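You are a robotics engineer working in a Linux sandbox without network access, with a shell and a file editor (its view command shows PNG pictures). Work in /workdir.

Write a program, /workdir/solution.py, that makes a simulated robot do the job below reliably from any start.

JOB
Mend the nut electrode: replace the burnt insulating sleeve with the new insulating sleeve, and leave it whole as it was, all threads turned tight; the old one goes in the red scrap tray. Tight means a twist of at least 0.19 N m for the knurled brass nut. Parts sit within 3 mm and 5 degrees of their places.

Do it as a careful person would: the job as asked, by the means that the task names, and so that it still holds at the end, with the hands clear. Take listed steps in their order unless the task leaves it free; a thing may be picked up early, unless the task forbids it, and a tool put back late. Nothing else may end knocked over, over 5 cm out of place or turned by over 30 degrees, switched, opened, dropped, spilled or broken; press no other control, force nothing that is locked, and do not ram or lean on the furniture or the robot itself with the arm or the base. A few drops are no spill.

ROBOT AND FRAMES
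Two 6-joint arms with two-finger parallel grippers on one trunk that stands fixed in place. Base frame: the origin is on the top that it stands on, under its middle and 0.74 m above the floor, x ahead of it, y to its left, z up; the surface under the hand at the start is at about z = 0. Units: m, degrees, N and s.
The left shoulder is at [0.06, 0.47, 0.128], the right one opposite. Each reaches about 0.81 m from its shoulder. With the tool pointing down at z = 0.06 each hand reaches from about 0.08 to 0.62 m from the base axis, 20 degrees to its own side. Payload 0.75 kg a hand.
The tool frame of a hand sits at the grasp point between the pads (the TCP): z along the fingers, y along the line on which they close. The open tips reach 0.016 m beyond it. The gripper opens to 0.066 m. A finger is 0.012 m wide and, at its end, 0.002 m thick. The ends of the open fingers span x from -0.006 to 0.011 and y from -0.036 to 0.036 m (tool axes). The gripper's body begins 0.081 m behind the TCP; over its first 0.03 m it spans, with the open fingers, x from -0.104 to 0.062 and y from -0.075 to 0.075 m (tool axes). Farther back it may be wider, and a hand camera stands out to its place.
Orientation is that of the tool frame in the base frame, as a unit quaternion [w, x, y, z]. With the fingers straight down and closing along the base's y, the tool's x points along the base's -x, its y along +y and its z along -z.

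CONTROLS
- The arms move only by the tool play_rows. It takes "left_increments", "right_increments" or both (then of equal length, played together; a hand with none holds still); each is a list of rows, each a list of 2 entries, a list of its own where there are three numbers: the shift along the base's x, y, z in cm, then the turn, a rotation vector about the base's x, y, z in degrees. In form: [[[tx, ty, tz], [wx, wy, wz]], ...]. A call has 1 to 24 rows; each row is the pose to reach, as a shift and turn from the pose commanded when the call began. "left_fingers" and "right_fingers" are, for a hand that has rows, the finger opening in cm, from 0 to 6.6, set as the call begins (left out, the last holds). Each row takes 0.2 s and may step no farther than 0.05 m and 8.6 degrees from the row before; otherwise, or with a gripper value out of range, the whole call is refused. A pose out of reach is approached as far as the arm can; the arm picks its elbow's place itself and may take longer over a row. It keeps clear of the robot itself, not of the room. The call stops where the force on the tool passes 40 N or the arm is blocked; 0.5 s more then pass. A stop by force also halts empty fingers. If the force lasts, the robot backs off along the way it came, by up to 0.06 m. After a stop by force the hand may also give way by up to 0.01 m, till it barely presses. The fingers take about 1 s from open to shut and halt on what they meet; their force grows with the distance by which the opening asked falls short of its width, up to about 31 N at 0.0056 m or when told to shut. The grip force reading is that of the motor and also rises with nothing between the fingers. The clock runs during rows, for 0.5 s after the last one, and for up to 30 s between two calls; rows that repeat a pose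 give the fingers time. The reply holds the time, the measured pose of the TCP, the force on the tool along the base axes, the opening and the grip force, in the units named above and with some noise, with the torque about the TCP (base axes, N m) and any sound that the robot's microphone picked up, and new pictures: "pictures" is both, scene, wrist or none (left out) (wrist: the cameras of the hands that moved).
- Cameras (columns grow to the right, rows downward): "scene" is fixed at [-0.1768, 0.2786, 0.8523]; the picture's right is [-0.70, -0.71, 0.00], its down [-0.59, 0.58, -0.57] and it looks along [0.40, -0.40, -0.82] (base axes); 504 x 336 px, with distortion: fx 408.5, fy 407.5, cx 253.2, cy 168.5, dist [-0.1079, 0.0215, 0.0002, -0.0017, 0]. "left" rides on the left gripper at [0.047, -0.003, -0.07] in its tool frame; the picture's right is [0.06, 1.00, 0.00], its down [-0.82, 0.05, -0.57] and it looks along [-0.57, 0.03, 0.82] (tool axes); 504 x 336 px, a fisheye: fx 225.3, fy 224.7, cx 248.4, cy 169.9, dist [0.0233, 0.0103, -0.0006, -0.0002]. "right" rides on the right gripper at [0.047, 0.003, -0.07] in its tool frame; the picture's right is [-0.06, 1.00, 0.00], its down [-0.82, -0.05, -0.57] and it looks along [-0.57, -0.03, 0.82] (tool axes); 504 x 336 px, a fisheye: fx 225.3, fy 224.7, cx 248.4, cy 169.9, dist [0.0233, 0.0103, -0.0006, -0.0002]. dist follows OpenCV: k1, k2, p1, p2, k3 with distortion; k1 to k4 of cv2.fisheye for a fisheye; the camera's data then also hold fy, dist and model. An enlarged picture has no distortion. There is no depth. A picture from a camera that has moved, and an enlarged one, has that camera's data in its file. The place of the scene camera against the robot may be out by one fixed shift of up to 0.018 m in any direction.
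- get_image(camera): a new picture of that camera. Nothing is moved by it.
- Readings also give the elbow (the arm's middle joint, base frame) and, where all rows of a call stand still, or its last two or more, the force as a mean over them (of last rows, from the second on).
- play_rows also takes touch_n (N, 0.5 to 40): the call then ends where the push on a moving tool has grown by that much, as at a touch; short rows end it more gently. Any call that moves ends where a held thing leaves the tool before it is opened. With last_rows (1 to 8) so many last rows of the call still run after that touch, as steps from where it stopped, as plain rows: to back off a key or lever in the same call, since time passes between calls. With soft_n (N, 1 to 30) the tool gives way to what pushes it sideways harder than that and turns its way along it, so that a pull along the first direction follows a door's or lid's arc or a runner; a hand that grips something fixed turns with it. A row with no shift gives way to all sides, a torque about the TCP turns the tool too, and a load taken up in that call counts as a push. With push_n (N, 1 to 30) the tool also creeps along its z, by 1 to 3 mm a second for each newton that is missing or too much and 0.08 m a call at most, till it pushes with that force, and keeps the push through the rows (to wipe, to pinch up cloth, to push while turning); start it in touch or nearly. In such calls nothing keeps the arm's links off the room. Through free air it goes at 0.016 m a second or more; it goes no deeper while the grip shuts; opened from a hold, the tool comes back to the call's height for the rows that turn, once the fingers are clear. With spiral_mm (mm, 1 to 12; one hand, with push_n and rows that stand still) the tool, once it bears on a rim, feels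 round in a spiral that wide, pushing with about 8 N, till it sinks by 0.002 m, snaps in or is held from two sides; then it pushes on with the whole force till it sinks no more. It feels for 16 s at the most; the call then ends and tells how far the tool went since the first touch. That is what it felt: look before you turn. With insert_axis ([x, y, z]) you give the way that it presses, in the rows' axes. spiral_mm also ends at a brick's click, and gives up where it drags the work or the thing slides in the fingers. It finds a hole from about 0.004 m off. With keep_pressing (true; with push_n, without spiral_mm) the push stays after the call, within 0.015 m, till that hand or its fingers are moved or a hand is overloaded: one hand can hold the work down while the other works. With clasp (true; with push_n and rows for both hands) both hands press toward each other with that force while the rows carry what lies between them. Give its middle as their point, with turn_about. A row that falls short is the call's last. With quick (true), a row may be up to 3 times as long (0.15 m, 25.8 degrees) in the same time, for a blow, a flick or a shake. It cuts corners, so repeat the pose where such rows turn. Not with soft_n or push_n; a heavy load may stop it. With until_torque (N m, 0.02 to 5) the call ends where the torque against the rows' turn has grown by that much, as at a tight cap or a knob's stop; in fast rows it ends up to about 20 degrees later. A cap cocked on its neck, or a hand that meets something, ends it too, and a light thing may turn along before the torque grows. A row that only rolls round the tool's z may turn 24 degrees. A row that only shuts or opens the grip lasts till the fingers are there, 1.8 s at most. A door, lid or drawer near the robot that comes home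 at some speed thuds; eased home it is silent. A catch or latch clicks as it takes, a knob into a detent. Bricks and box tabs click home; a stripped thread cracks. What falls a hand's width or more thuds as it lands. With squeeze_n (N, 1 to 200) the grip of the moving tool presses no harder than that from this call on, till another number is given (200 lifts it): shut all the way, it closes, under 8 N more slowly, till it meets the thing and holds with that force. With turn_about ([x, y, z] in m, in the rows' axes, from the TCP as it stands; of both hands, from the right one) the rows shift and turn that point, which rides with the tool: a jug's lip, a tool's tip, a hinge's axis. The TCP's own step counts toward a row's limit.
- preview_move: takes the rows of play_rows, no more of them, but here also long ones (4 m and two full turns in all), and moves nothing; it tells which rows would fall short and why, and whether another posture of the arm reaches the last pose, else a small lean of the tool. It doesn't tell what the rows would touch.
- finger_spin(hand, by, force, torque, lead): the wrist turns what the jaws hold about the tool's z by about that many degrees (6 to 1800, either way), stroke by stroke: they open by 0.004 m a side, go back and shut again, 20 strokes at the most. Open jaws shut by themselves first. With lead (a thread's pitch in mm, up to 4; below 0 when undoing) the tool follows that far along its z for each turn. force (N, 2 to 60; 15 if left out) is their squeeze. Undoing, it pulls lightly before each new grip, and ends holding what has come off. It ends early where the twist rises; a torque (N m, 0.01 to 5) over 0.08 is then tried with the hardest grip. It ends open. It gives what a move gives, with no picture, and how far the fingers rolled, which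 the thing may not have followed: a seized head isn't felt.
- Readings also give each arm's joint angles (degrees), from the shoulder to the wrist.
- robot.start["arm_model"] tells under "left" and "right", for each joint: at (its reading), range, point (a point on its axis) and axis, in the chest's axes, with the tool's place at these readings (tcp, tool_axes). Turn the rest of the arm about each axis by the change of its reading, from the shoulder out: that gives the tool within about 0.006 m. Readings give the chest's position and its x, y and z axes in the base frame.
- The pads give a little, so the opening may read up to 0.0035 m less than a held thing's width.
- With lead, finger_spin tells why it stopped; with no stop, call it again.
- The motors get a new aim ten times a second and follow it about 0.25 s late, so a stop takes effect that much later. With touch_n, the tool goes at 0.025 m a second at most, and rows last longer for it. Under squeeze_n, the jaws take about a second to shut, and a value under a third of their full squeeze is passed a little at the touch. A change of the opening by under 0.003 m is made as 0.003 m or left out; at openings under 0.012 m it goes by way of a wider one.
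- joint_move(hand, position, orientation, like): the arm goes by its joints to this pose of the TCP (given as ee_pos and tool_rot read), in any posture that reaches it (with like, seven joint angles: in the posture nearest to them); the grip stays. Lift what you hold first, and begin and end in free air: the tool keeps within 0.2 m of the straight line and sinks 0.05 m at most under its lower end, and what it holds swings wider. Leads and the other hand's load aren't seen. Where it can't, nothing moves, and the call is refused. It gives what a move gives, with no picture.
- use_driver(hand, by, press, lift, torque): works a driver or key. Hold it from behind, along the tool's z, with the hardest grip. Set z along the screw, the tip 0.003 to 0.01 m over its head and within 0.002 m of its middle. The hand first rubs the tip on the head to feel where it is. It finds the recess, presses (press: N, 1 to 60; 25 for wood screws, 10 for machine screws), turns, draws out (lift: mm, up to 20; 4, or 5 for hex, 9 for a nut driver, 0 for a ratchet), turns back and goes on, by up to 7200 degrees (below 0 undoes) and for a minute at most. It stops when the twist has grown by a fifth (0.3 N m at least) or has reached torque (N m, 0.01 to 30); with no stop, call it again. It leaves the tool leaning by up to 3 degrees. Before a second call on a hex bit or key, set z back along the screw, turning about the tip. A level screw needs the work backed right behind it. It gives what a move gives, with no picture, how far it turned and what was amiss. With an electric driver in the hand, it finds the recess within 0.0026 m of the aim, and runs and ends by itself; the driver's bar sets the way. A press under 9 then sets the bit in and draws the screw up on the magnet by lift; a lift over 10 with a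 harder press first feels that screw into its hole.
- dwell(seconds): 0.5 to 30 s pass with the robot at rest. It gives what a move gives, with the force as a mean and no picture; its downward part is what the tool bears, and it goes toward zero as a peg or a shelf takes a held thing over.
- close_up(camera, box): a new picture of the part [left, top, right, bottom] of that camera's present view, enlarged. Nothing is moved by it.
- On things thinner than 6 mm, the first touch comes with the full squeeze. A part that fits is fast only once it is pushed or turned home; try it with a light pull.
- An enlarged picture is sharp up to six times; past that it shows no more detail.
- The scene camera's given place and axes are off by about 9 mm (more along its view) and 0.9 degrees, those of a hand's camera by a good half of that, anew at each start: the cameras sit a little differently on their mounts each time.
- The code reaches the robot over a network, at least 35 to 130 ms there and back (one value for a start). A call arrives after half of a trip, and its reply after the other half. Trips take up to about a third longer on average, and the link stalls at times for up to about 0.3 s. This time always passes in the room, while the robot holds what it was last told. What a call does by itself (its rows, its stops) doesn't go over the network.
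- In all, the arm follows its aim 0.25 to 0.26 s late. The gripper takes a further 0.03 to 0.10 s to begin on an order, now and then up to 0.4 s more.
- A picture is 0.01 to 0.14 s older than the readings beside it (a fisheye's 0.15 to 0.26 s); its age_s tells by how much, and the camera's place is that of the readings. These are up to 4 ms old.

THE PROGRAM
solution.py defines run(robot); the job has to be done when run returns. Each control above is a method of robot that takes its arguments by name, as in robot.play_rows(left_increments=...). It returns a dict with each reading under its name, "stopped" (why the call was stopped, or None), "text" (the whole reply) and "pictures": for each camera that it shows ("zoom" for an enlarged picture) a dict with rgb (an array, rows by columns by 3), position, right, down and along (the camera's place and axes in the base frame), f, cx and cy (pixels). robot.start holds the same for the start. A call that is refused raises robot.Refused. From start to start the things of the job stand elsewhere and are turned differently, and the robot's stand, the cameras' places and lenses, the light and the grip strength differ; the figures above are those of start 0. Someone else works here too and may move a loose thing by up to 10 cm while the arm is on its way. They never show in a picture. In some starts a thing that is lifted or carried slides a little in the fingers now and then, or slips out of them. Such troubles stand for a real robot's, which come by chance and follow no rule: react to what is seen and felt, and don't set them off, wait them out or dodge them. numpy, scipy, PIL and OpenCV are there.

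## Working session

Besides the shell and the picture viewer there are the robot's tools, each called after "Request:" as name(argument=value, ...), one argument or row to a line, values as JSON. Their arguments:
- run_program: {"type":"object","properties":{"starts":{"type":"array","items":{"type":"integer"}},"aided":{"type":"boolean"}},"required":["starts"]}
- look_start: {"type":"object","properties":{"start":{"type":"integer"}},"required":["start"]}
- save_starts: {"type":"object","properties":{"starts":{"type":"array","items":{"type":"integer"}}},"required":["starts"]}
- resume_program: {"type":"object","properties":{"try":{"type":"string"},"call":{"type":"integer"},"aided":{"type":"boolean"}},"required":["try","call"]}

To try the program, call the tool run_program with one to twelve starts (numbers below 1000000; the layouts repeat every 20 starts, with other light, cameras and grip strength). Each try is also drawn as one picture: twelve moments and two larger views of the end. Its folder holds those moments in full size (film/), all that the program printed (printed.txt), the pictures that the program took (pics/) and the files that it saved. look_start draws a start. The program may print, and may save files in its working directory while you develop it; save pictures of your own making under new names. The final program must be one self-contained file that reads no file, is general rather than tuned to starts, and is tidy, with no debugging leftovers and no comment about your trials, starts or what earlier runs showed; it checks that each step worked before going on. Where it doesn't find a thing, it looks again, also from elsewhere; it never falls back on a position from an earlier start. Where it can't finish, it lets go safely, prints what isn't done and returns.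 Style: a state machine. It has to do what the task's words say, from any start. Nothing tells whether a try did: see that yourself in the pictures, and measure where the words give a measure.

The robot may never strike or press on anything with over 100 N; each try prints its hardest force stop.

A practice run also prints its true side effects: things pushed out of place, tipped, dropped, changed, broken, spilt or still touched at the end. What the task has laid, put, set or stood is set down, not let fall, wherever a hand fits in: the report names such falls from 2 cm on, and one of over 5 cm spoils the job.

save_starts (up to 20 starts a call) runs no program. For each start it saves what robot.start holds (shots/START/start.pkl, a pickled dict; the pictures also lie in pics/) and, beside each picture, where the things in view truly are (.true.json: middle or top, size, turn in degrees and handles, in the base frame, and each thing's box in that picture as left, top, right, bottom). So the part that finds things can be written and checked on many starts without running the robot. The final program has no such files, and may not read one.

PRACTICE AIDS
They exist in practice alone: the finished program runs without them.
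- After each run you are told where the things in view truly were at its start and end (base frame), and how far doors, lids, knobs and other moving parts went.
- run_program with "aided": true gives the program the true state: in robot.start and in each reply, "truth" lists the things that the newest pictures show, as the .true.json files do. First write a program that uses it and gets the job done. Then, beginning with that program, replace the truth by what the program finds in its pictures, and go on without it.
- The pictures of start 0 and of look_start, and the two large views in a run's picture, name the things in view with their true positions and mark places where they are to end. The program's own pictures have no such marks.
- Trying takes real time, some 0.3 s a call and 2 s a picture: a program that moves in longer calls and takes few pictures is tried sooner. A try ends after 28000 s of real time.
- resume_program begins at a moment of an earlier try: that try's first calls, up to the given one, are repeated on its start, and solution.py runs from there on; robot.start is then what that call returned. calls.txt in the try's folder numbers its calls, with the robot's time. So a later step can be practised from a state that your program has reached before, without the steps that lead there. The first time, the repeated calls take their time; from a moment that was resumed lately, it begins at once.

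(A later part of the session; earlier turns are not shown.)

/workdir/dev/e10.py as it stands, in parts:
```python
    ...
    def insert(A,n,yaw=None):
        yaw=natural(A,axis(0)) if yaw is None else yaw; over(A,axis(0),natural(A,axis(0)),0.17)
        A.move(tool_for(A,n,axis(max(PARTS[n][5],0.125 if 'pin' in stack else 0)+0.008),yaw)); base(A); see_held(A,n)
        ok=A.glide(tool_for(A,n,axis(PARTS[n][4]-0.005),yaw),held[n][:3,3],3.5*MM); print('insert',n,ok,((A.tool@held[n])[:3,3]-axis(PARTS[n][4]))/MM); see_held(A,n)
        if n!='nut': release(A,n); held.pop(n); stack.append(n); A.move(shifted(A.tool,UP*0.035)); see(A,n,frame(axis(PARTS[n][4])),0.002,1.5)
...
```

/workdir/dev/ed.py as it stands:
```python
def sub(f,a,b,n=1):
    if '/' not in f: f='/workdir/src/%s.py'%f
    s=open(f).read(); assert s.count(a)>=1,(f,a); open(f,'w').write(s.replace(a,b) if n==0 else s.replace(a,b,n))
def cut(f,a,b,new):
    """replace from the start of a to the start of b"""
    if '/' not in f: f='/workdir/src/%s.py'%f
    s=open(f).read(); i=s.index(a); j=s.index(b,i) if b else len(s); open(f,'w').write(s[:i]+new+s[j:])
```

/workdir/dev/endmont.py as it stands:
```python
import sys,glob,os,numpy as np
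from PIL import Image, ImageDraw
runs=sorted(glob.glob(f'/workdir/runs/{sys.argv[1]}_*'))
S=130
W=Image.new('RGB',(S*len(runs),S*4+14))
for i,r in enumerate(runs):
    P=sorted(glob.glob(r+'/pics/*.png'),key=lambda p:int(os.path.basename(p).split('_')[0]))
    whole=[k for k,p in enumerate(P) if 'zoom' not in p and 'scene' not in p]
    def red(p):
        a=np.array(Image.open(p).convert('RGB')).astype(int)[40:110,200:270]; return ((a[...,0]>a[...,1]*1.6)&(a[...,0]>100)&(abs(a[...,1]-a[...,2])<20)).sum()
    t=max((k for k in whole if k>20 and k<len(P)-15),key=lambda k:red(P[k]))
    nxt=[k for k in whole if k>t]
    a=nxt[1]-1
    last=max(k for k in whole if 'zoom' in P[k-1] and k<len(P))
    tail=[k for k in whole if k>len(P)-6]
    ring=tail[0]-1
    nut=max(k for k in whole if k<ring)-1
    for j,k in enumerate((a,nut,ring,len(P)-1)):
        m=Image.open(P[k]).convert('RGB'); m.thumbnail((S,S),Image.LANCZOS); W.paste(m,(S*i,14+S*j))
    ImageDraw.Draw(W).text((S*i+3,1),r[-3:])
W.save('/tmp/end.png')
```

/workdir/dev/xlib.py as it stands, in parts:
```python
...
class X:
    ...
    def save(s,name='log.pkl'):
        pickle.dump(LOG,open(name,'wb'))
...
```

View /tmp/end.png

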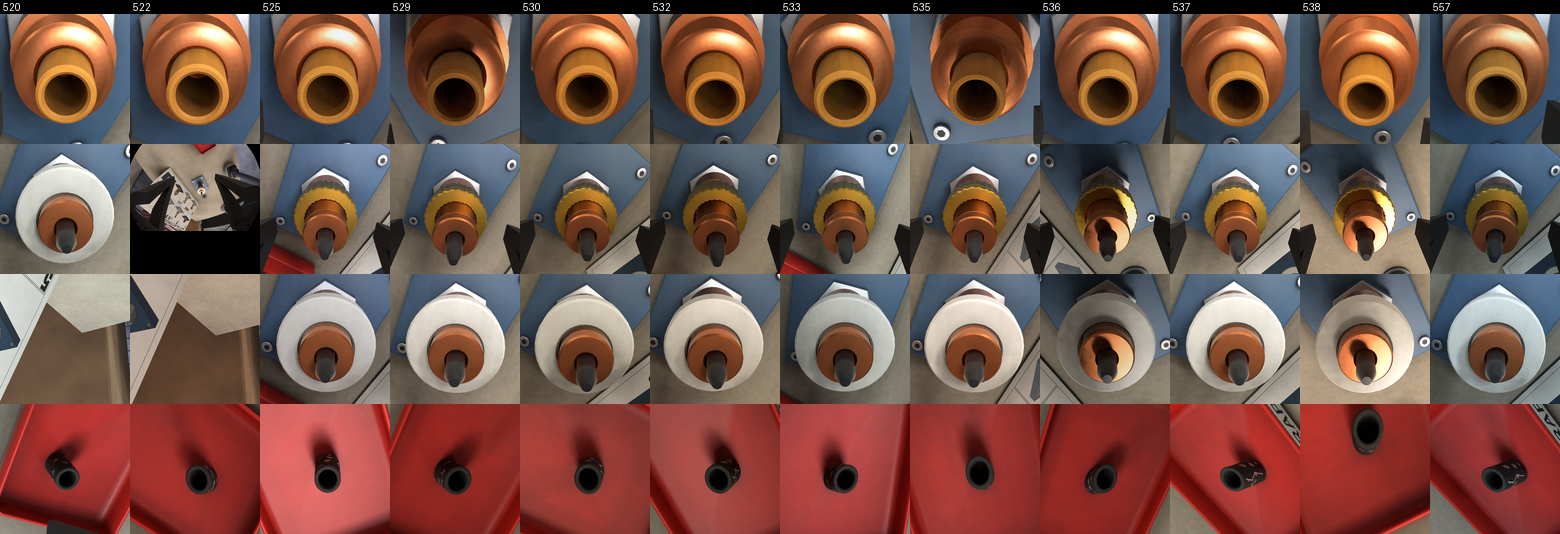

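```bash
cd /workdir && ls runs/049_start522/pics | grep png | tail -12 | tr '\n' ' '; python3 -c "
from PIL import Image
import glob,os
n=['424_right','425_zoom','426_zoom','428_zoom','429_zoom','440_right','441_zoom','443_right']
L=[f'runs/049_start538/pics/{k}.png' for k in n]
for s in (520,522):
    P=sorted(glob.glob(f'runs/049_start{s}/pics/*.png'),key=lambda p:int(os.path.basename(p).split('_')[0]))
    L+=P[-7:-3] if s==522 else P[-6:-2]
W=Image.new('RGB',(340*4,230*4))
for i,p in enumerate(L):
    m=Image.open(p).convert('RGB'); m.thumbnail((340,230)); W.paste(m,(340*(i%4),230*(i//4)))
W.save('/tmp/m.png')
"
```

```text
730_zoom.png 742_zoom.png 743_zoom.png 765_zoom.png 772_right.png 774_right.png 775_zoom.png 777_right.png 778_zoom.png 780_right.png 782_right.png 783_zoom.png 
```

View /tmp/m.png

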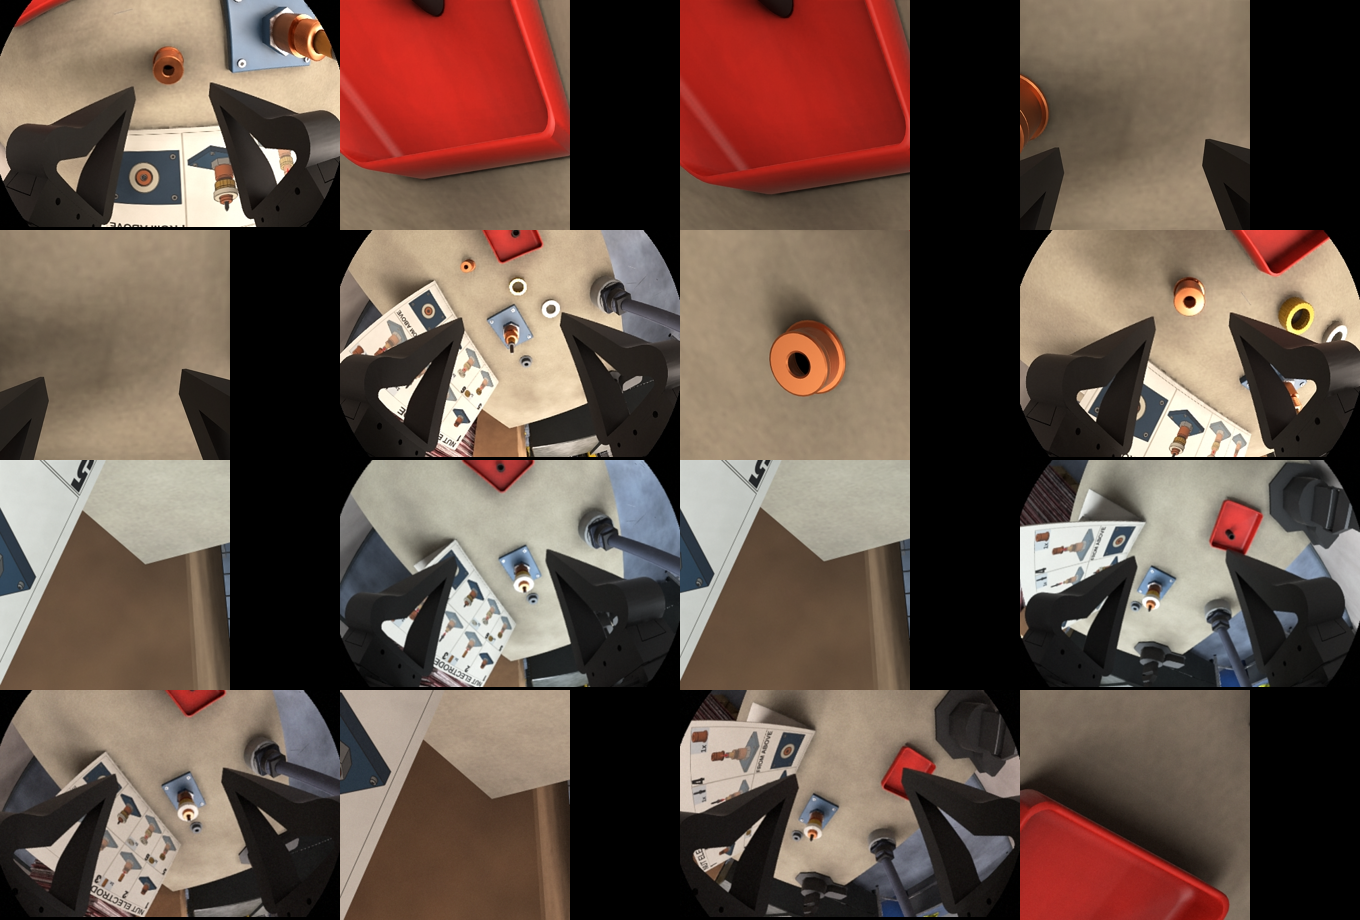

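Request:
run_program(
  starts=[541,543,544,546,547,548,551,554,559,90007,31419,777013],
)

```text
start 541: the program ran to its end; ended at 887 s after 716 calls; force stops 0; side effects: none; picture: runs/050_start541/film.png
truly, at the start (base frame, m): new insulating sleeve middle [0.206, 0.153, 0.019], turned 129.0 degrees; black guide pin middle [0.3, -0.03, 0.096], turned -90.0 degrees; copper head middle [0.3, -0.03, 0.087], turned -90.0 degrees; white spatter ring middle [0.3, -0.03, 0.087], turned -90.0 degrees; knurled brass nut middle [0.3, -0.03, 0.07], turned -90.0 degrees; scrap top [0.208, -0.194, 0.004], turned -93.0 degrees; pin holder middle [0.32, 0.11, 0.011], turned -90.0 degrees; leaflet middle [0.515, 0.068, 0.133], turned -81.0 degrees; red scrap tray middle [0.208, -0.194, 0.015], turned -93.0 degrees
truly, at the end (base frame, m): black guide pin middle [0.299, -0.03, 0.096], turned -84.0 degrees; copper head middle [0.299, -0.03, 0.087], turned -88.0 degrees; white spatter ring middle [0.299, -0.031, 0.087], turned -94.0 degrees; knurled brass nut middle [0.3, -0.03, 0.07], turned -82.0 degrees; burnt insulating sleeve middle [0.2, -0.204, 0.023], turned -85.0 degrees; scrap top [0.208, -0.194, 0.004], turned -93.0 degrees; leaflet middle [0.515, 0.068, 0.133], turned -81.0 degrees; red scrap tray middle [0.208, -0.194, 0.015], turned -93.0 degrees; pin holder middle [0.32, 0.11, 0.011], turned -91.0 degrees
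lift_clear: the right hand was stopped: stopped in row 2 (right hand): the held thing left the tool; the commanded pose is now the measured one
The electrode is mended.

start 543: the program ran to its end; ended at 781 s after 671 calls; force stops 0; side effects: none; picture: runs/050_start543/film.png
truly, at the start (base frame, m): new insulating sleeve middle [0.301, 0.213, 0.019], turned 154.0 degrees; black guide pin middle [0.25, 0.02, 0.096], turned -90.0 degrees; copper head middle [0.25, 0.02, 0.087], turned -90.0 degrees; white spatter ring middle [0.25, 0.02, 0.087], turned -90.0 degrees; knurled brass nut middle [0.25, 0.02, 0.07], turned -90.0 degrees; scrap top [0.242, -0.202, 0.004], turned -54.0 degrees; leaflet middle [0.452, 0.003, 0.133], turned -90.0 degrees; pin holder middle [0.27, 0.16, 0.011], turned -90.0 degrees; red scrap tray middle [0.242, -0.202, 0.015], turned -54.0 degrees
truly, at the end (base frame, m): black guide pin middle [0.25, 0.02, 0.096], turned -107.0 degrees; copper head middle [0.25, 0.02, 0.087], turned -92.0 degrees; white spatter ring middle [0.25, 0.021, 0.087], turned -87.0 degrees; knurled brass nut middle [0.25, 0.02, 0.07], turned -85.0 degrees; burnt insulating sleeve middle [0.239, -0.207, 0.023], turned -106.0 degrees; scrap top [0.242, -0.202, 0.004], turned -54.0 degrees; red scrap tray middle [0.242, -0.202, 0.015], turned -54.0 degrees; pin holder middle [0.27, 0.159, 0.011], turned -90.0 degrees; leaflet middle [0.452, 0.003, 0.133], turned -90.0 degrees
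The electrode is mended.

start 544: the program ran to its end; ended at 827 s after 699 calls; force stops 0; side effects: none; picture: runs/050_start544/film.png
truly, at the start (base frame, m): new insulating sleeve middle [0.203, 0.157, 0.019], turned 107.0 degrees; black guide pin middle [0.25, -0.03, 0.096], turned -90.0 degrees; copper head middle [0.25, -0.03, 0.087], turned -90.0 degrees; white spatter ring middle [0.25, -0.03, 0.087], turned -90.0 degrees; knurled brass nut middle [0.25, -0.03, 0.07], turned -90.0 degrees; scrap top [0.217, -0.231, 0.004], turned -107.0 degrees; leaflet middle [0.447, -0.116, 0.133], turned -83.0 degrees; pin holder middle [0.27, 0.11, 0.011], turned -90.0 degrees; red scrap tray middle [0.217, -0.231, 0.015], turned -107.0 degrees
truly, at the end (base frame, m): new insulating sleeve middle [0.25, -0.03, 0.069], turned 102.0 degrees; black guide pin middle [0.25, -0.03, 0.096], turned -87.0 degrees; copper head middle [0.25, -0.03, 0.087], turned -75.0 degrees; white spatter ring middle [0.25, -0.03, 0.087], turned -90.0 degrees; knurled brass nut middle [0.25, -0.03, 0.07], turned -51.0 degrees; burnt insulating sleeve middle [0.21, -0.23, 0.023], turned -98.0 degrees; scrap top [0.217, -0.231, 0.004], turned -107.0 degrees; leaflet middle [0.447, -0.116, 0.133], turned -83.0 degrees; red scrap tray middle [0.217, -0.231, 0.015], turned -107.0 degrees; pin holder middle [0.27, 0.109, 0.011], turned -90.0 degrees
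pick_up: the copper head isn't where it should be
The electrode is mended.

start 546: the program ran to its end; ended at 833 s after 676 calls; force stops 0; side effects: none; picture: runs/050_start546/film.png
truly, at the start (base frame, m): new insulating sleeve middle [0.153, 0.082, 0.019], turned -97.0 degrees; black guide pin middle [0.25, 0.02, 0.096], turned -90.0 degrees; copper head middle [0.25, 0.02, 0.087], turned -90.0 degrees; white spatter ring middle [0.25, 0.02, 0.087], turned -90.0 degrees; knurled brass nut middle [0.25, 0.02, 0.07], turned -90.0 degrees; scrap top [0.228, -0.249, 0.004], turned -82.0 degrees; leaflet middle [0.428, 0.112, 0.133], turned -90.0 degrees; pin holder middle [0.27, 0.16, 0.011], turned -90.0 degrees; red scrap tray middle [0.228, -0.249, 0.015], turned -82.0 degrees
truly, at the end (base frame, m): black guide pin middle [0.25, 0.02, 0.096], turned -92.0 degrees; copper head middle [0.25, 0.02, 0.087], turned -87.0 degrees; white spatter ring middle [0.25, 0.02, 0.087], turned 122.0 degrees; knurled brass nut middle [0.25, 0.02, 0.07], turned -88.0 degrees; burnt insulating sleeve middle [0.22, -0.247, 0.023], turned -103.0 degrees; scrap top [0.228, -0.249, 0.004], turned -82.0 degrees; leaflet middle [0.428, 0.112, 0.133], turned -90.0 degrees; red scrap tray middle [0.228, -0.249, 0.015], turned -82.0 degrees; pin holder middle [0.269, 0.16, 0.011], turned -90.0 degrees
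The electrode is mended.

start 547: the program ran to its end; ended at 805 s after 680 calls; force stops 0; side effects: none; picture: runs/050_start547/film.png
truly, at the start (base frame, m): new insulating sleeve middle [0.105, 0.043, 0.019], turned -129.0 degrees; black guide pin middle [0.2, 0.02, 0.096], turned -90.0 degrees; copper head middle [0.2, 0.02, 0.087], turned -90.0 degrees; white spatter ring middle [0.2, 0.02, 0.087], turned -90.0 degrees; knurled brass nut middle [0.2, 0.02, 0.07], turned -90.0 degrees; scrap top [0.147, -0.287, 0.004], turned -115.0 degrees; leaflet middle [0.439, 0.082, 0.133], turned -87.0 degrees; pin holder middle [0.22, 0.16, 0.011], turned -90.0 degrees; red scrap tray middle [0.147, -0.287, 0.015], turned -115.0 degrees
truly, at the end (base frame, m): black guide pin middle [0.2, 0.02, 0.096], turned -89.0 degrees; copper head middle [0.2, 0.02, 0.087], turned -90.0 degrees; white spatter ring middle [0.2, 0.02, 0.087], turned -89.0 degrees; knurled brass nut middle [0.2, 0.02, 0.07], turned -95.0 degrees; burnt insulating sleeve middle [0.152, -0.267, 0.023], turned -98.0 degrees; scrap top [0.148, -0.286, 0.004], turned -115.0 degrees; leaflet middle [0.439, 0.082, 0.133], turned -87.0 degrees; red scrap tray middle [0.148, -0.286, 0.015], turned -115.0 degrees; pin holder middle [0.22, 0.161, 0.011], turned -90.0 degrees
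The electrode is mended.

start 548: the program ran to its end; ended at 777 s after 675 calls; force stops 0; side effects: none; picture: runs/050_start548/film.png
truly, at the start (base frame, m): new insulating sleeve middle [0.221, 0.185, 0.019], turned 81.0 degrees; black guide pin middle [0.25, 0.02, 0.096], turned -90.0 degrees; copper head middle [0.25, 0.02, 0.087], turned -90.0 degrees; white spatter ring middle [0.25, 0.02, 0.087], turned -90.0 degrees; knurled brass nut middle [0.25, 0.02, 0.07], turned -90.0 degrees; scrap top [0.166, -0.162, 0.004], turned -113.0 degrees; leaflet middle [0.486, -0.056, 0.133], turned -94.0 degrees; pin holder middle [0.27, 0.16, 0.011], turned -90.0 degrees; red scrap tray middle [0.166, -0.162, 0.015], turned -113.0 degrees
truly, at the end (base frame, m): black guide pin middle [0.25, 0.02, 0.096], turned -87.0 degrees; copper head middle [0.25, 0.02, 0.087], turned -89.0 degrees; white spatter ring middle [0.25, 0.02, 0.087], turned -91.0 degrees; knurled brass nut middle [0.25, 0.02, 0.07], turned -95.0 degrees; burnt insulating sleeve middle [0.162, -0.153, 0.023], turned -89.0 degrees; scrap top [0.166, -0.162, 0.004], turned -113.0 degrees; pin holder middle [0.27, 0.161, 0.011], turned -90.0 degrees; leaflet middle [0.486, -0.056, 0.133], turned -94.0 degrees; red scrap tray middle [0.166, -0.162, 0.015], turned -113.0 degrees
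The electrode is mended.

start 551: the program ran to its end; ended at 849 s after 702 calls; force stops 0; side effects: none; picture: runs/050_start551/film.png
truly, at the start (base frame, m): new insulating sleeve middle [0.158, 0.043, 0.019], turned 157.0 degrees; black guide pin middle [0.3, 0.02, 0.096], turned -90.0 degrees; copper head middle [0.3, 0.02, 0.087], turned -90.0 degrees; white spatter ring middle [0.3, 0.02, 0.087], turned -90.0 degrees; knurled brass nut middle [0.3, 0.02, 0.07], turned -90.0 degrees; scrap top [0.135, -0.162, 0.004], turned -122.0 degrees; pin holder middle [0.32, 0.16, 0.011], turned -90.0 degrees; leaflet middle [0.497, -0.103, 0.133], turned -97.0 degrees; red scrap tray middle [0.135, -0.162, 0.015], turned -122.0 degrees
truly, at the end (base frame, m): black guide pin middle [0.299, 0.02, 0.096], turned -89.0 degrees; copper head middle [0.299, 0.02, 0.087], turned -153.0 degrees; white spatter ring middle [0.299, 0.02, 0.087], turned -90.0 degrees; knurled brass nut middle [0.3, 0.02, 0.07], turned 108.0 degrees; burnt insulating sleeve middle [0.138, -0.145, 0.023], turned -78.0 degrees; scrap top [0.135, -0.162, 0.004], turned -122.0 degrees; leaflet middle [0.497, -0.103, 0.133], turned -97.0 degrees; pin holder middle [0.32, 0.16, 0.011], turned -89.0 degrees
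pick_up: something has been moved
The electrode is mended.

start 554: the program ran to its end; ended at 827 s after 686 calls; force stops 0; side effects: none; picture: runs/050_start554/film.png
truly, at the start (base frame, m): new insulating sleeve middle [0.082, 0.006, 0.019], turned -145.0 degrees; black guide pin middle [0.3, -0.03, 0.096], turned -90.0 degrees; copper head middle [0.3, -0.03, 0.087], turned -90.0 degrees; white spatter ring middle [0.3, -0.03, 0.087], turned -90.0 degrees; knurled brass nut middle [0.3, -0.03, 0.07], turned -90.0 degrees; scrap top [0.202, -0.185, 0.004], turned -93.0 degrees; pin holder middle [0.32, 0.11, 0.011], turned -90.0 degrees; red scrap tray middle [0.202, -0.185, 0.015], turned -93.0 degrees; leaflet middle [0.512, -0.008, 0.133], turned -93.0 degrees
truly, at the end (base frame, m): new insulating sleeve middle [0.3, -0.03, 0.069], turned -81.0 degrees; black guide pin middle [0.3, -0.03, 0.096], turned -86.0 degrees; copper head middle [0.3, -0.031, 0.087], turned -88.0 degrees; white spatter ring middle [0.3, -0.03, 0.087], turned -91.0 degrees; knurled brass nut middle [0.3, -0.03, 0.07], turned -30.0 degrees; burnt insulating sleeve middle [0.198, -0.185, 0.023], turned -85.0 degrees; scrap top [0.202, -0.184, 0.004], turned -93.0 degrees; red scrap tray middle [0.202, -0.184, 0.015], turned -93.0 degrees; pin holder middle [0.32, 0.11, 0.011], turned -90.0 degrees; leaflet middle [0.512, -0.008, 0.133], turned -93.0 degrees
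The electrode is mended.

start 559: the program ran to its end; ended at 794 s after 669 calls; force stops 0; side effects: none; picture: runs/050_start559/film.png
truly, at the start (base frame, m): new insulating sleeve middle [0.249, 0.05, 0.019], turned 38.0 degrees; black guide pin middle [0.25, -0.03, 0.096], turned -90.0 degrees; copper head middle [0.25, -0.03, 0.087], turned -90.0 degrees; white spatter ring middle [0.25, -0.03, 0.087], turned -90.0 degrees; knurled brass nut middle [0.25, -0.03, 0.07], turned -90.0 degrees; scrap top [0.141, -0.277, 0.004], turned -98.0 degrees; pin holder middle [0.27, 0.11, 0.011], turned -90.0 degrees; leaflet middle [0.473, 0.026, 0.133], turned -94.0 degrees; red scrap tray middle [0.141, -0.277, 0.015], turned -98.0 degrees
truly, at the end (base frame, m): black guide pin middle [0.25, -0.03, 0.096], turned -91.0 degrees; copper head middle [0.25, -0.03, 0.087], turned -94.0 degrees; white spatter ring middle [0.25, -0.031, 0.087], turned 115.0 degrees; knurled brass nut middle [0.25, -0.03, 0.07], turned -78.0 degrees; burnt insulating sleeve middle [0.145, -0.259, 0.023], turned -91.0 degrees; scrap top [0.141, -0.277, 0.004], turned -98.0 degrees; red scrap tray middle [0.141, -0.277, 0.015], turned -98.0 degrees; leaflet middle [0.473, 0.026, 0.133], turned -94.0 degrees; pin holder middle [0.27, 0.11, 0.011], turned -90.0 degrees
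The electrode is mended.

start 90007: the program ran to its end; ended at 880 s after 791 calls; force stops 0; side effects: none; picture: runs/050_start90007/film.png
truly, at the start (base frame, m): new insulating sleeve middle [0.105, 0.043, 0.019], turned -129.0 degrees; black guide pin middle [0.2, 0.02, 0.096], turned -90.0 degrees; copper head middle [0.2, 0.02, 0.087], turned -90.0 degrees; white spatter ring middle [0.2, 0.02, 0.087], turned -90.0 degrees; knurled brass nut middle [0.2, 0.02, 0.07], turned -90.0 degrees; scrap top [0.148, -0.287, 0.004], turned -115.0 degrees; leaflet middle [0.439, 0.082, 0.133], turned -87.0 degrees; pin holder middle [0.22, 0.16, 0.011], turned -90.0 degrees; red scrap tray middle [0.148, -0.287, 0.015], turned -115.0 degrees
truly, at the end (base frame, m): black guide pin middle [0.2, 0.02, 0.096], turned -85.0 degrees; copper head middle [0.2, 0.02, 0.087], turned -88.0 degrees; white spatter ring middle [0.2, 0.02, 0.087], turned 160.0 degrees; knurled brass nut middle [0.2, 0.02, 0.07], turned -149.0 degrees; burnt insulating sleeve middle [0.15, -0.267, 0.023], turned -95.0 degrees; scrap top [0.148, -0.286, 0.004], turned -115.0 degrees; leaflet middle [0.439, 0.082, 0.133], turned -87.0 degrees; red scrap tray middle [0.148, -0.286, 0.015], turned -115.0 degrees; pin holder middle [0.22, 0.159, 0.011], turned -90.0 degrees
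park: the left hand was stopped: stopped in row 18 (left hand): the held thing left the tool; the commanded pose is now the measured one
The electrode is mended.

start 31419: the program ran to its end; ended at 827 s after 678 calls; force stops 0; side effects: none; picture: runs/050_start31419/film.png
truly, at the start (base frame, m): new insulating sleeve middle [0.249, 0.05, 0.019], turned 38.0 degrees; black guide pin middle [0.25, -0.03, 0.096], turned -90.0 degrees; copper head middle [0.25, -0.03, 0.087], turned -90.0 degrees; white spatter ring middle [0.25, -0.03, 0.087], turned -90.0 degrees; knurled brass nut middle [0.25, -0.03, 0.07], turned -90.0 degrees; scrap top [0.141, -0.277, 0.004], turned -98.0 degrees; leaflet middle [0.473, 0.026, 0.133], turned -94.0 degrees; pin holder middle [0.27, 0.11, 0.011], turned -90.0 degrees; red scrap tray middle [0.141, -0.277, 0.015], turned -98.0 degrees
truly, at the end (base frame, m): black guide pin middle [0.25, -0.03, 0.096], turned -91.0 degrees; copper head middle [0.25, -0.031, 0.087], turned -30.0 degrees; white spatter ring middle [0.25, -0.031, 0.087], turned -93.0 degrees; knurled brass nut middle [0.25, -0.03, 0.07], turned 123.0 degrees; burnt insulating sleeve middle [0.138, -0.268, 0.023], turned -89.0 degrees; scrap top [0.141, -0.277, 0.004], turned -98.0 degrees; red scrap tray middle [0.141, -0.277, 0.015], turned -98.0 degrees; leaflet middle [0.473, 0.026, 0.133], turned -94.0 degrees; pin holder middle [0.27, 0.11, 0.011], turned -89.0 degrees
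The electrode is mended.

start 777013: the program ran to its end; ended at 803 s after 699 calls; force stops 0; side effects: none; picture: runs/050_start777013/film.png
truly, at the start (base frame, m): new insulating sleeve middle [0.035, 0.114, 0.019], turned -56.0 degrees; black guide pin middle [0.15, 0.02, 0.096], turned -90.0 degrees; copper head middle [0.15, 0.02, 0.087], turned -90.0 degrees; white spatter ring middle [0.15, 0.02, 0.087], turned -90.0 degrees; knurled brass nut middle [0.15, 0.02, 0.07], turned -90.0 degrees; scrap top [0.107, -0.156, 0.004], turned -115.0 degrees; leaflet middle [0.341, 0.07, 0.133], turned -86.0 degrees; pin holder middle [0.17, 0.16, 0.011], turned -90.0 degrees; red scrap tray middle [0.107, -0.156, 0.015], turned -115.0 degrees
truly, at the end (base frame, m): black guide pin middle [0.15, 0.02, 0.096], turned -90.0 degrees; copper head middle [0.15, 0.02, 0.087], turned -91.0 degrees; white spatter ring middle [0.15, 0.02, 0.087], turned -107.0 degrees; knurled brass nut middle [0.15, 0.02, 0.07], turned -112.0 degrees; burnt insulating sleeve middle [0.109, -0.148, 0.023], turned -86.0 degrees; scrap top [0.107, -0.156, 0.004], turned -115.0 degrees; leaflet middle [0.341, 0.07, 0.133], turned -86.0 degrees; pin holder middle [0.17, 0.161, 0.011], turned -90.0 degrees
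The electrode is mended.
```

```bash
cd /workdir && python3 - <<'EOF'
import sys; sys.path.insert(0,'dev')
from ed import sub
sub('dev/endmont.py',"    tail=[k for k in whole if k>len(P)-6]\n    ring=tail[0]-1\n","""    num=lambda k:int(os.path.basename(P[k]).split('_')[0])
    ring=max(k for k in range(1,len(P)) if num(k)-num(k-1)>=13)
""")
sub('dev/endmont.py',"r[-3:]","r.split('start')[-1]")
EOF
python3 dev/endmont.py 050; for s in 541 90007; do ls runs/050_start$s/pics | grep png | sort -n | tail -n +24 | tr '\n' ' ' | sed 's/.png//g'; echo; echo; done
```

```text
063_zoom 072_zoom 084_zoom 089_zoom 090_right 103_zoom 108_zoom 109_zoom 172_zoom 184_zoom 191_zoom 192_right 205_zoom 209_zoom 210_zoom 221_zoom 241_zoom 242_zoom 244_zoom 245_zoom 255_zoom 269_zoom 274_zoom 275_right 287_zoom 293_zoom 294_zoom 307_zoom 315_zoom 319_left 321_zoom 322_zoom 325_zoom 326_zoom 340_zoom 346_zoom 347_zoom 364_zoom 367_zoom 368_right 389_left 391_zoom 393_zoom 405_zoom 406_zoom 407_zoom 422_zoom 425_left 427_zoom 443_zoom 447_zoom 448_zoom 465_zoom 470_right 471_zoom 472_zoom 474_zoom 488_zoom 489_zoom 517_zoom 521_right 522_zoom 524_zoom 538_zoom 539_zoom 564_zoom 566_zoom 567_zoom 722_zoom 723_zoom 727_right 729_zoom 741_zoom 742_zoom 763_zoom 766_right 767_zoom 768_zoom 

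073_zoom 083_zoom 096_zoom 097_zoom 101_left 102_zoom 105_zoom 106_zoom 177_zoom 187_zoom 193_zoom 194_left 234_zoom 256_zoom 257_zoom 268_zoom 285_zoom 290_zoom 291_left 304_zoom 308_zoom 309_zoom 321_zoom 331_zoom 335_left 337_zoom 338_zoom 340_zoom 341_zoom 356_zoom 361_zoom 362_zoom 377_zoom 380_zoom 381_right 407_left 408_zoom 409_zoom 412_zoom 415_zoom 434_zoom 435_zoom 450_zoom 453_left 455_zoom 475_zoom 479_zoom 480_zoom 497_zoom 501_left 503_zoom 519_zoom 520_zoom 544_zoom 565_left 568_zoom 603_zoom 604_zoom 628_zoom 630_zoom 631_zoom 794_zoom 795_zoom 797_left 799_zoom 811_zoom 812_zoom 832_zoom 838_right 841_right 843_right 844_zoom 
```

View /tmp/end.png

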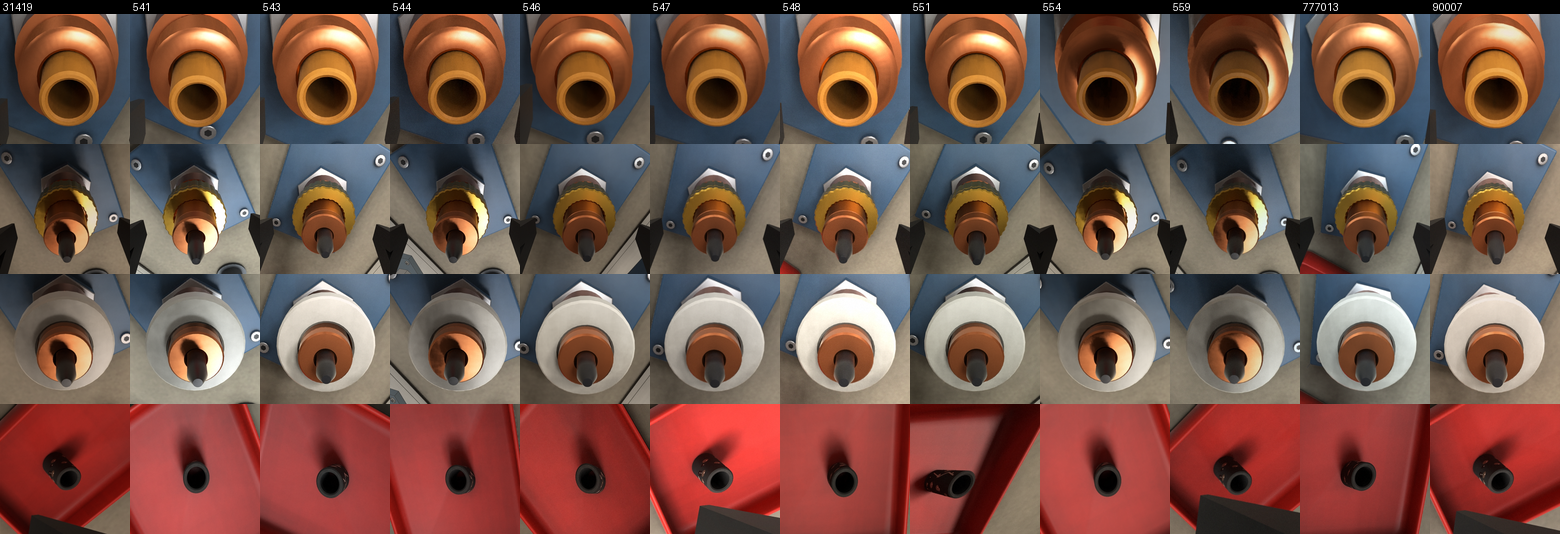

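View /workdir/runs/050_start90007/film.png

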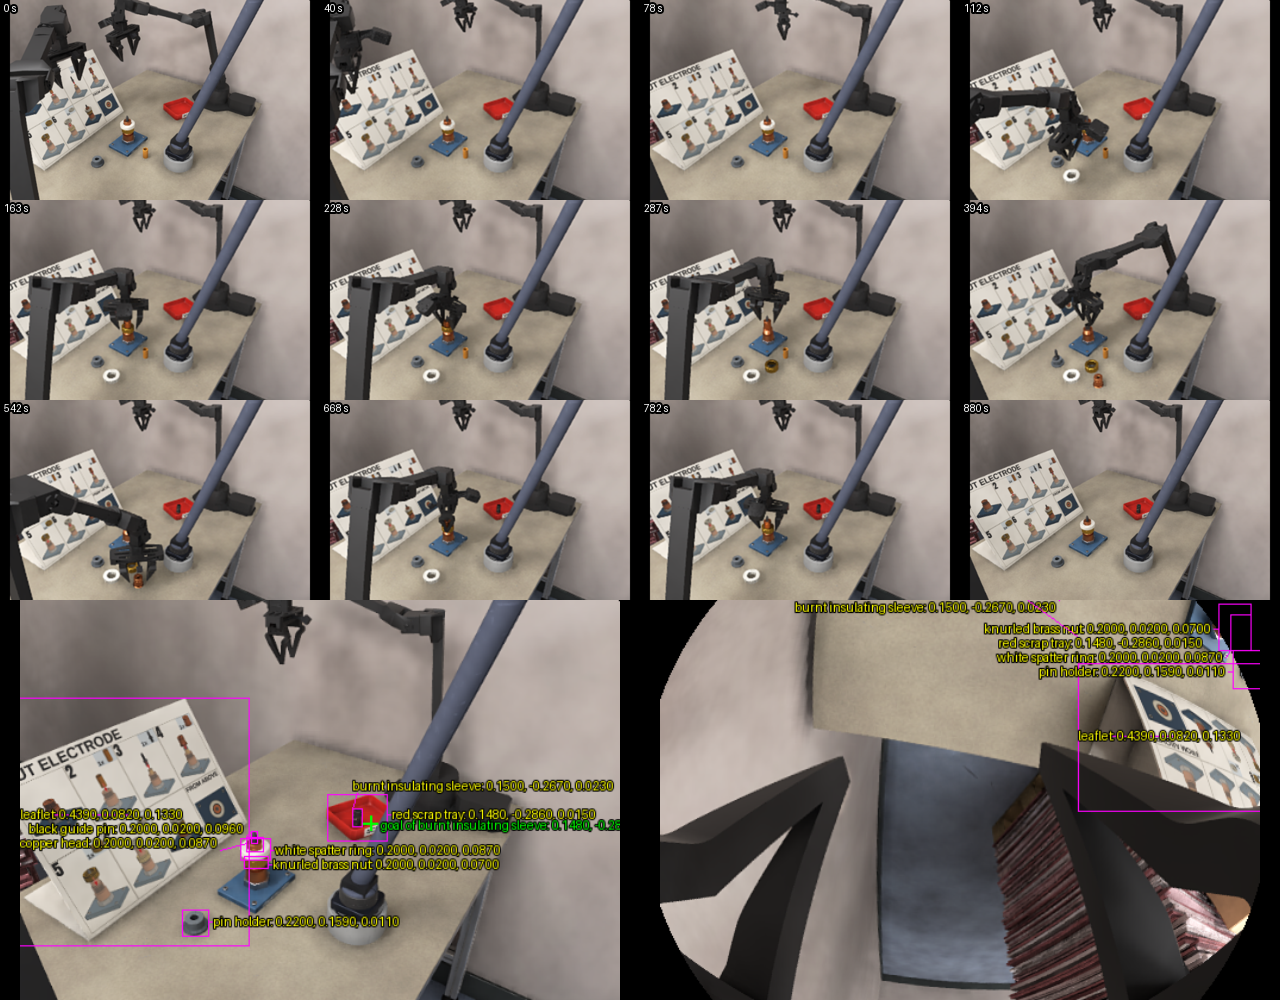

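```bash
cd /workdir && sed -n 1,45p src/15_models.py; python3 -c "
from PIL import Image
L=[f'runs/050_start90007/pics/{k}.png' for k in ['073_zoom','083_zoom','096_zoom','097_zoom','101_left','102_zoom']]+[f'runs/050_start541/pics/{k}.png' for k in ['210_zoom','221_zoom','241_zoom','242_zoom','245_zoom','255_zoom']]
W=Image.new('RGB',(260*6,250*2))
for i,p in enumerate(L):
    m=Image.open(p).convert('RGB'); m.thumbnail((260,250)); W.paste(m,(260*(i%6),250*(i//6)))
W.save('/tmp/m.png')
"
```

```text
# ---------------------------------------------------------------- the things of the job (mm)

def base_shapes():
    shapes = [prism(rectangle(42.4, 57.5), 2.5, 10.3, rounding=2.5),
              prism(hexagon(25.9, 0), 12, 25.4, levels=(1,)),
              Lathe([(0, 25.4), (19.9, 25.4, 0), (19.9, 50.1), (16.7, 50.1, 0), (16.7, 69), (15.7, 70, 0),
                     (10.6, 70, 0), (9.8, 69.2), (9.8, 50, 0), (0, 50)])]
    for at in rectangle(34, 49):
        shapes += [Lathe([(0, 12), (4.73, 12, 0), (4.73, 14.9), (4, 15.4, 0), (0, 15.4)], at),
                   prism(hexagon(2.26, 0, at), 14.4, 15.42, levels=(1,))]
    return shapes


def finger_shapes(opening):
    corners = np.array([(8.7, 0, 16.4), (-1.2, 0, 16.4), (8.7, 1.5, 16.4), (15.3, 20.7, -22),
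                        (-15.3, 3.9, -22), (15.3, 3.9, -22), (-1.2, 1.5, 16.4), (-15.3, 19, -22)])
    corners[:, 1] += opening / MM / 2
    return [Block(corners * [1, side, 1], [(0, 1), (0, 2), (2, 3), (1, 4)]) for side in (1, -1)]


def hand_points(opening):
    """Points on the fingers, the camera, the gripper's body and the wrist (tool frame)."""
    half = opening / MM / 2
    fingers = [(x, side * (half + y), z) for side in (1, -1) for z, width, y in
               ((16, 8, 2), (-3, 12, 12), (-22, 15, 21), (-50, 20, 32)) for x in (-width, width)]
    camera = [(x, y, -60) for x in (40, 65) for y in (-22, 0, 22)]
    body = [(x, y, -81) for x in np.linspace(-104, 62, 8) for y in np.linspace(-75, 75, 7)]
    return np.vstack([fingers, camera, body, drum(60, -140, -200)]) * MM


BASE = base_shapes()
BODY_TOP = 70 * MM
PLATE = np.array([45, 60, 12]) * MM
TRAY_INSIDE = np.array([57, 57, 4]) * MM
HOLDER_FLOOR = 4 * MM
THREAD_PITCH = 1.5 * MM
THREAD_LENGTH = 6 * MM

RING = [(14.1, 1.2, 0), (14.8, 0), (25.2, 0, 0), (26.15, 1), (26.15, 12.1), (25.2, 13.1, 0),
        (15.1, 13.1), (14.1, 12.1, 0)]
NUT = [(17.35, 1), (18.2, 0, 0), (21.2, 0, 0), (22.25, 1), (22.25, 19), (21.55, 20), (14.95, 20.1),
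       (14.2, 19.3), (14.2, 13.3), (17.35, 13.3, 0)]
HEAD = [(9.55, 0.8), (10.35, 0, 0), (15.6, 0), (16.35, 1), (16.35, 3.25), (13.6, 3.25, 0), (13.6, 33.2),
        (12.75, 34.1), (5.8, 34.1), (5.5, 33.3, 0), (5.5, 25, 0), (9.55, 25, 0)]
```

View /tmp/m.png

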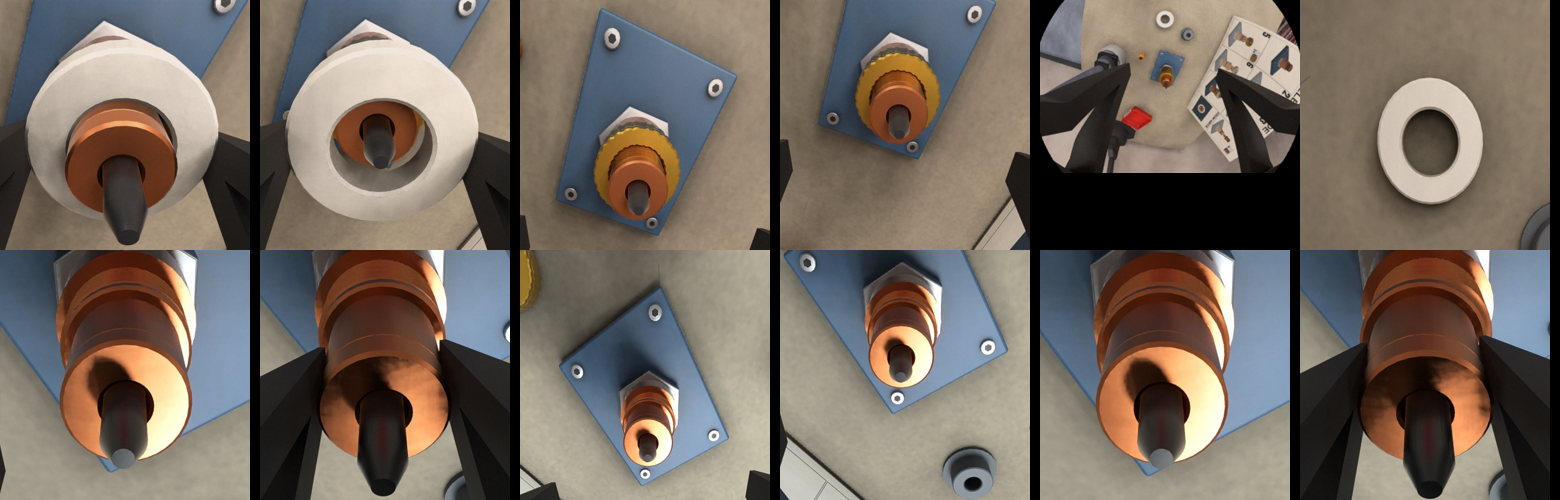

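```bash
cd /workdir && cmp solution.py runs/050_start541/solution.py && cmp solution.py runs/049_start537/solution.py && echo same; cp -r src dev/old/src_050; grep -nE "^(import|from) " solution.py; grep -nE "open\(|pickle|truth|imwrite|\.save\(|np\.load|TODO|debug" solution.py; grep -n "print(" solution.py; grep -nE "^\s*#" solution.py | grep -v -- "----"; sed -n 1,20p solution.py; python3 -m pyflakes solution.py 2>&1 | head
```

```text
same
5:from what is known to be where, and every step is checked by sight or by feel.
8:from collections import Counter
10:import cv2
11:import numpy as np
12:from scipy.spatial import ConvexHull
13:from scipy.spatial.transform import Rotation
1608:                print(f"{state.__name__}: {trouble}")
1962:        print("Not done: " + "; ".join(undone) if undone else "The electrode is mended.")
"""Mend the nut electrode: take it apart, swap the burnt sleeve for the new one, and rebuild it.

Things are found by colour and measured by fitting their shapes to enlarged hand-camera pictures.
The electrode's base plate serves to calibrate each arm. A state machine picks the next step
from what is known to be where, and every step is checked by sight or by feel.
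"""

from collections import Counter

import cv2
import numpy as np
from scipy.spatial import ConvexHull
from scipy.spatial.transform import Rotation

MM = 0.001
DEG = np.pi / 180
UP = np.array([0.0, 0.0, 1.0])


# ---------------------------------------------------------------- rigid motions
python3.13: No module named pyflakes
```

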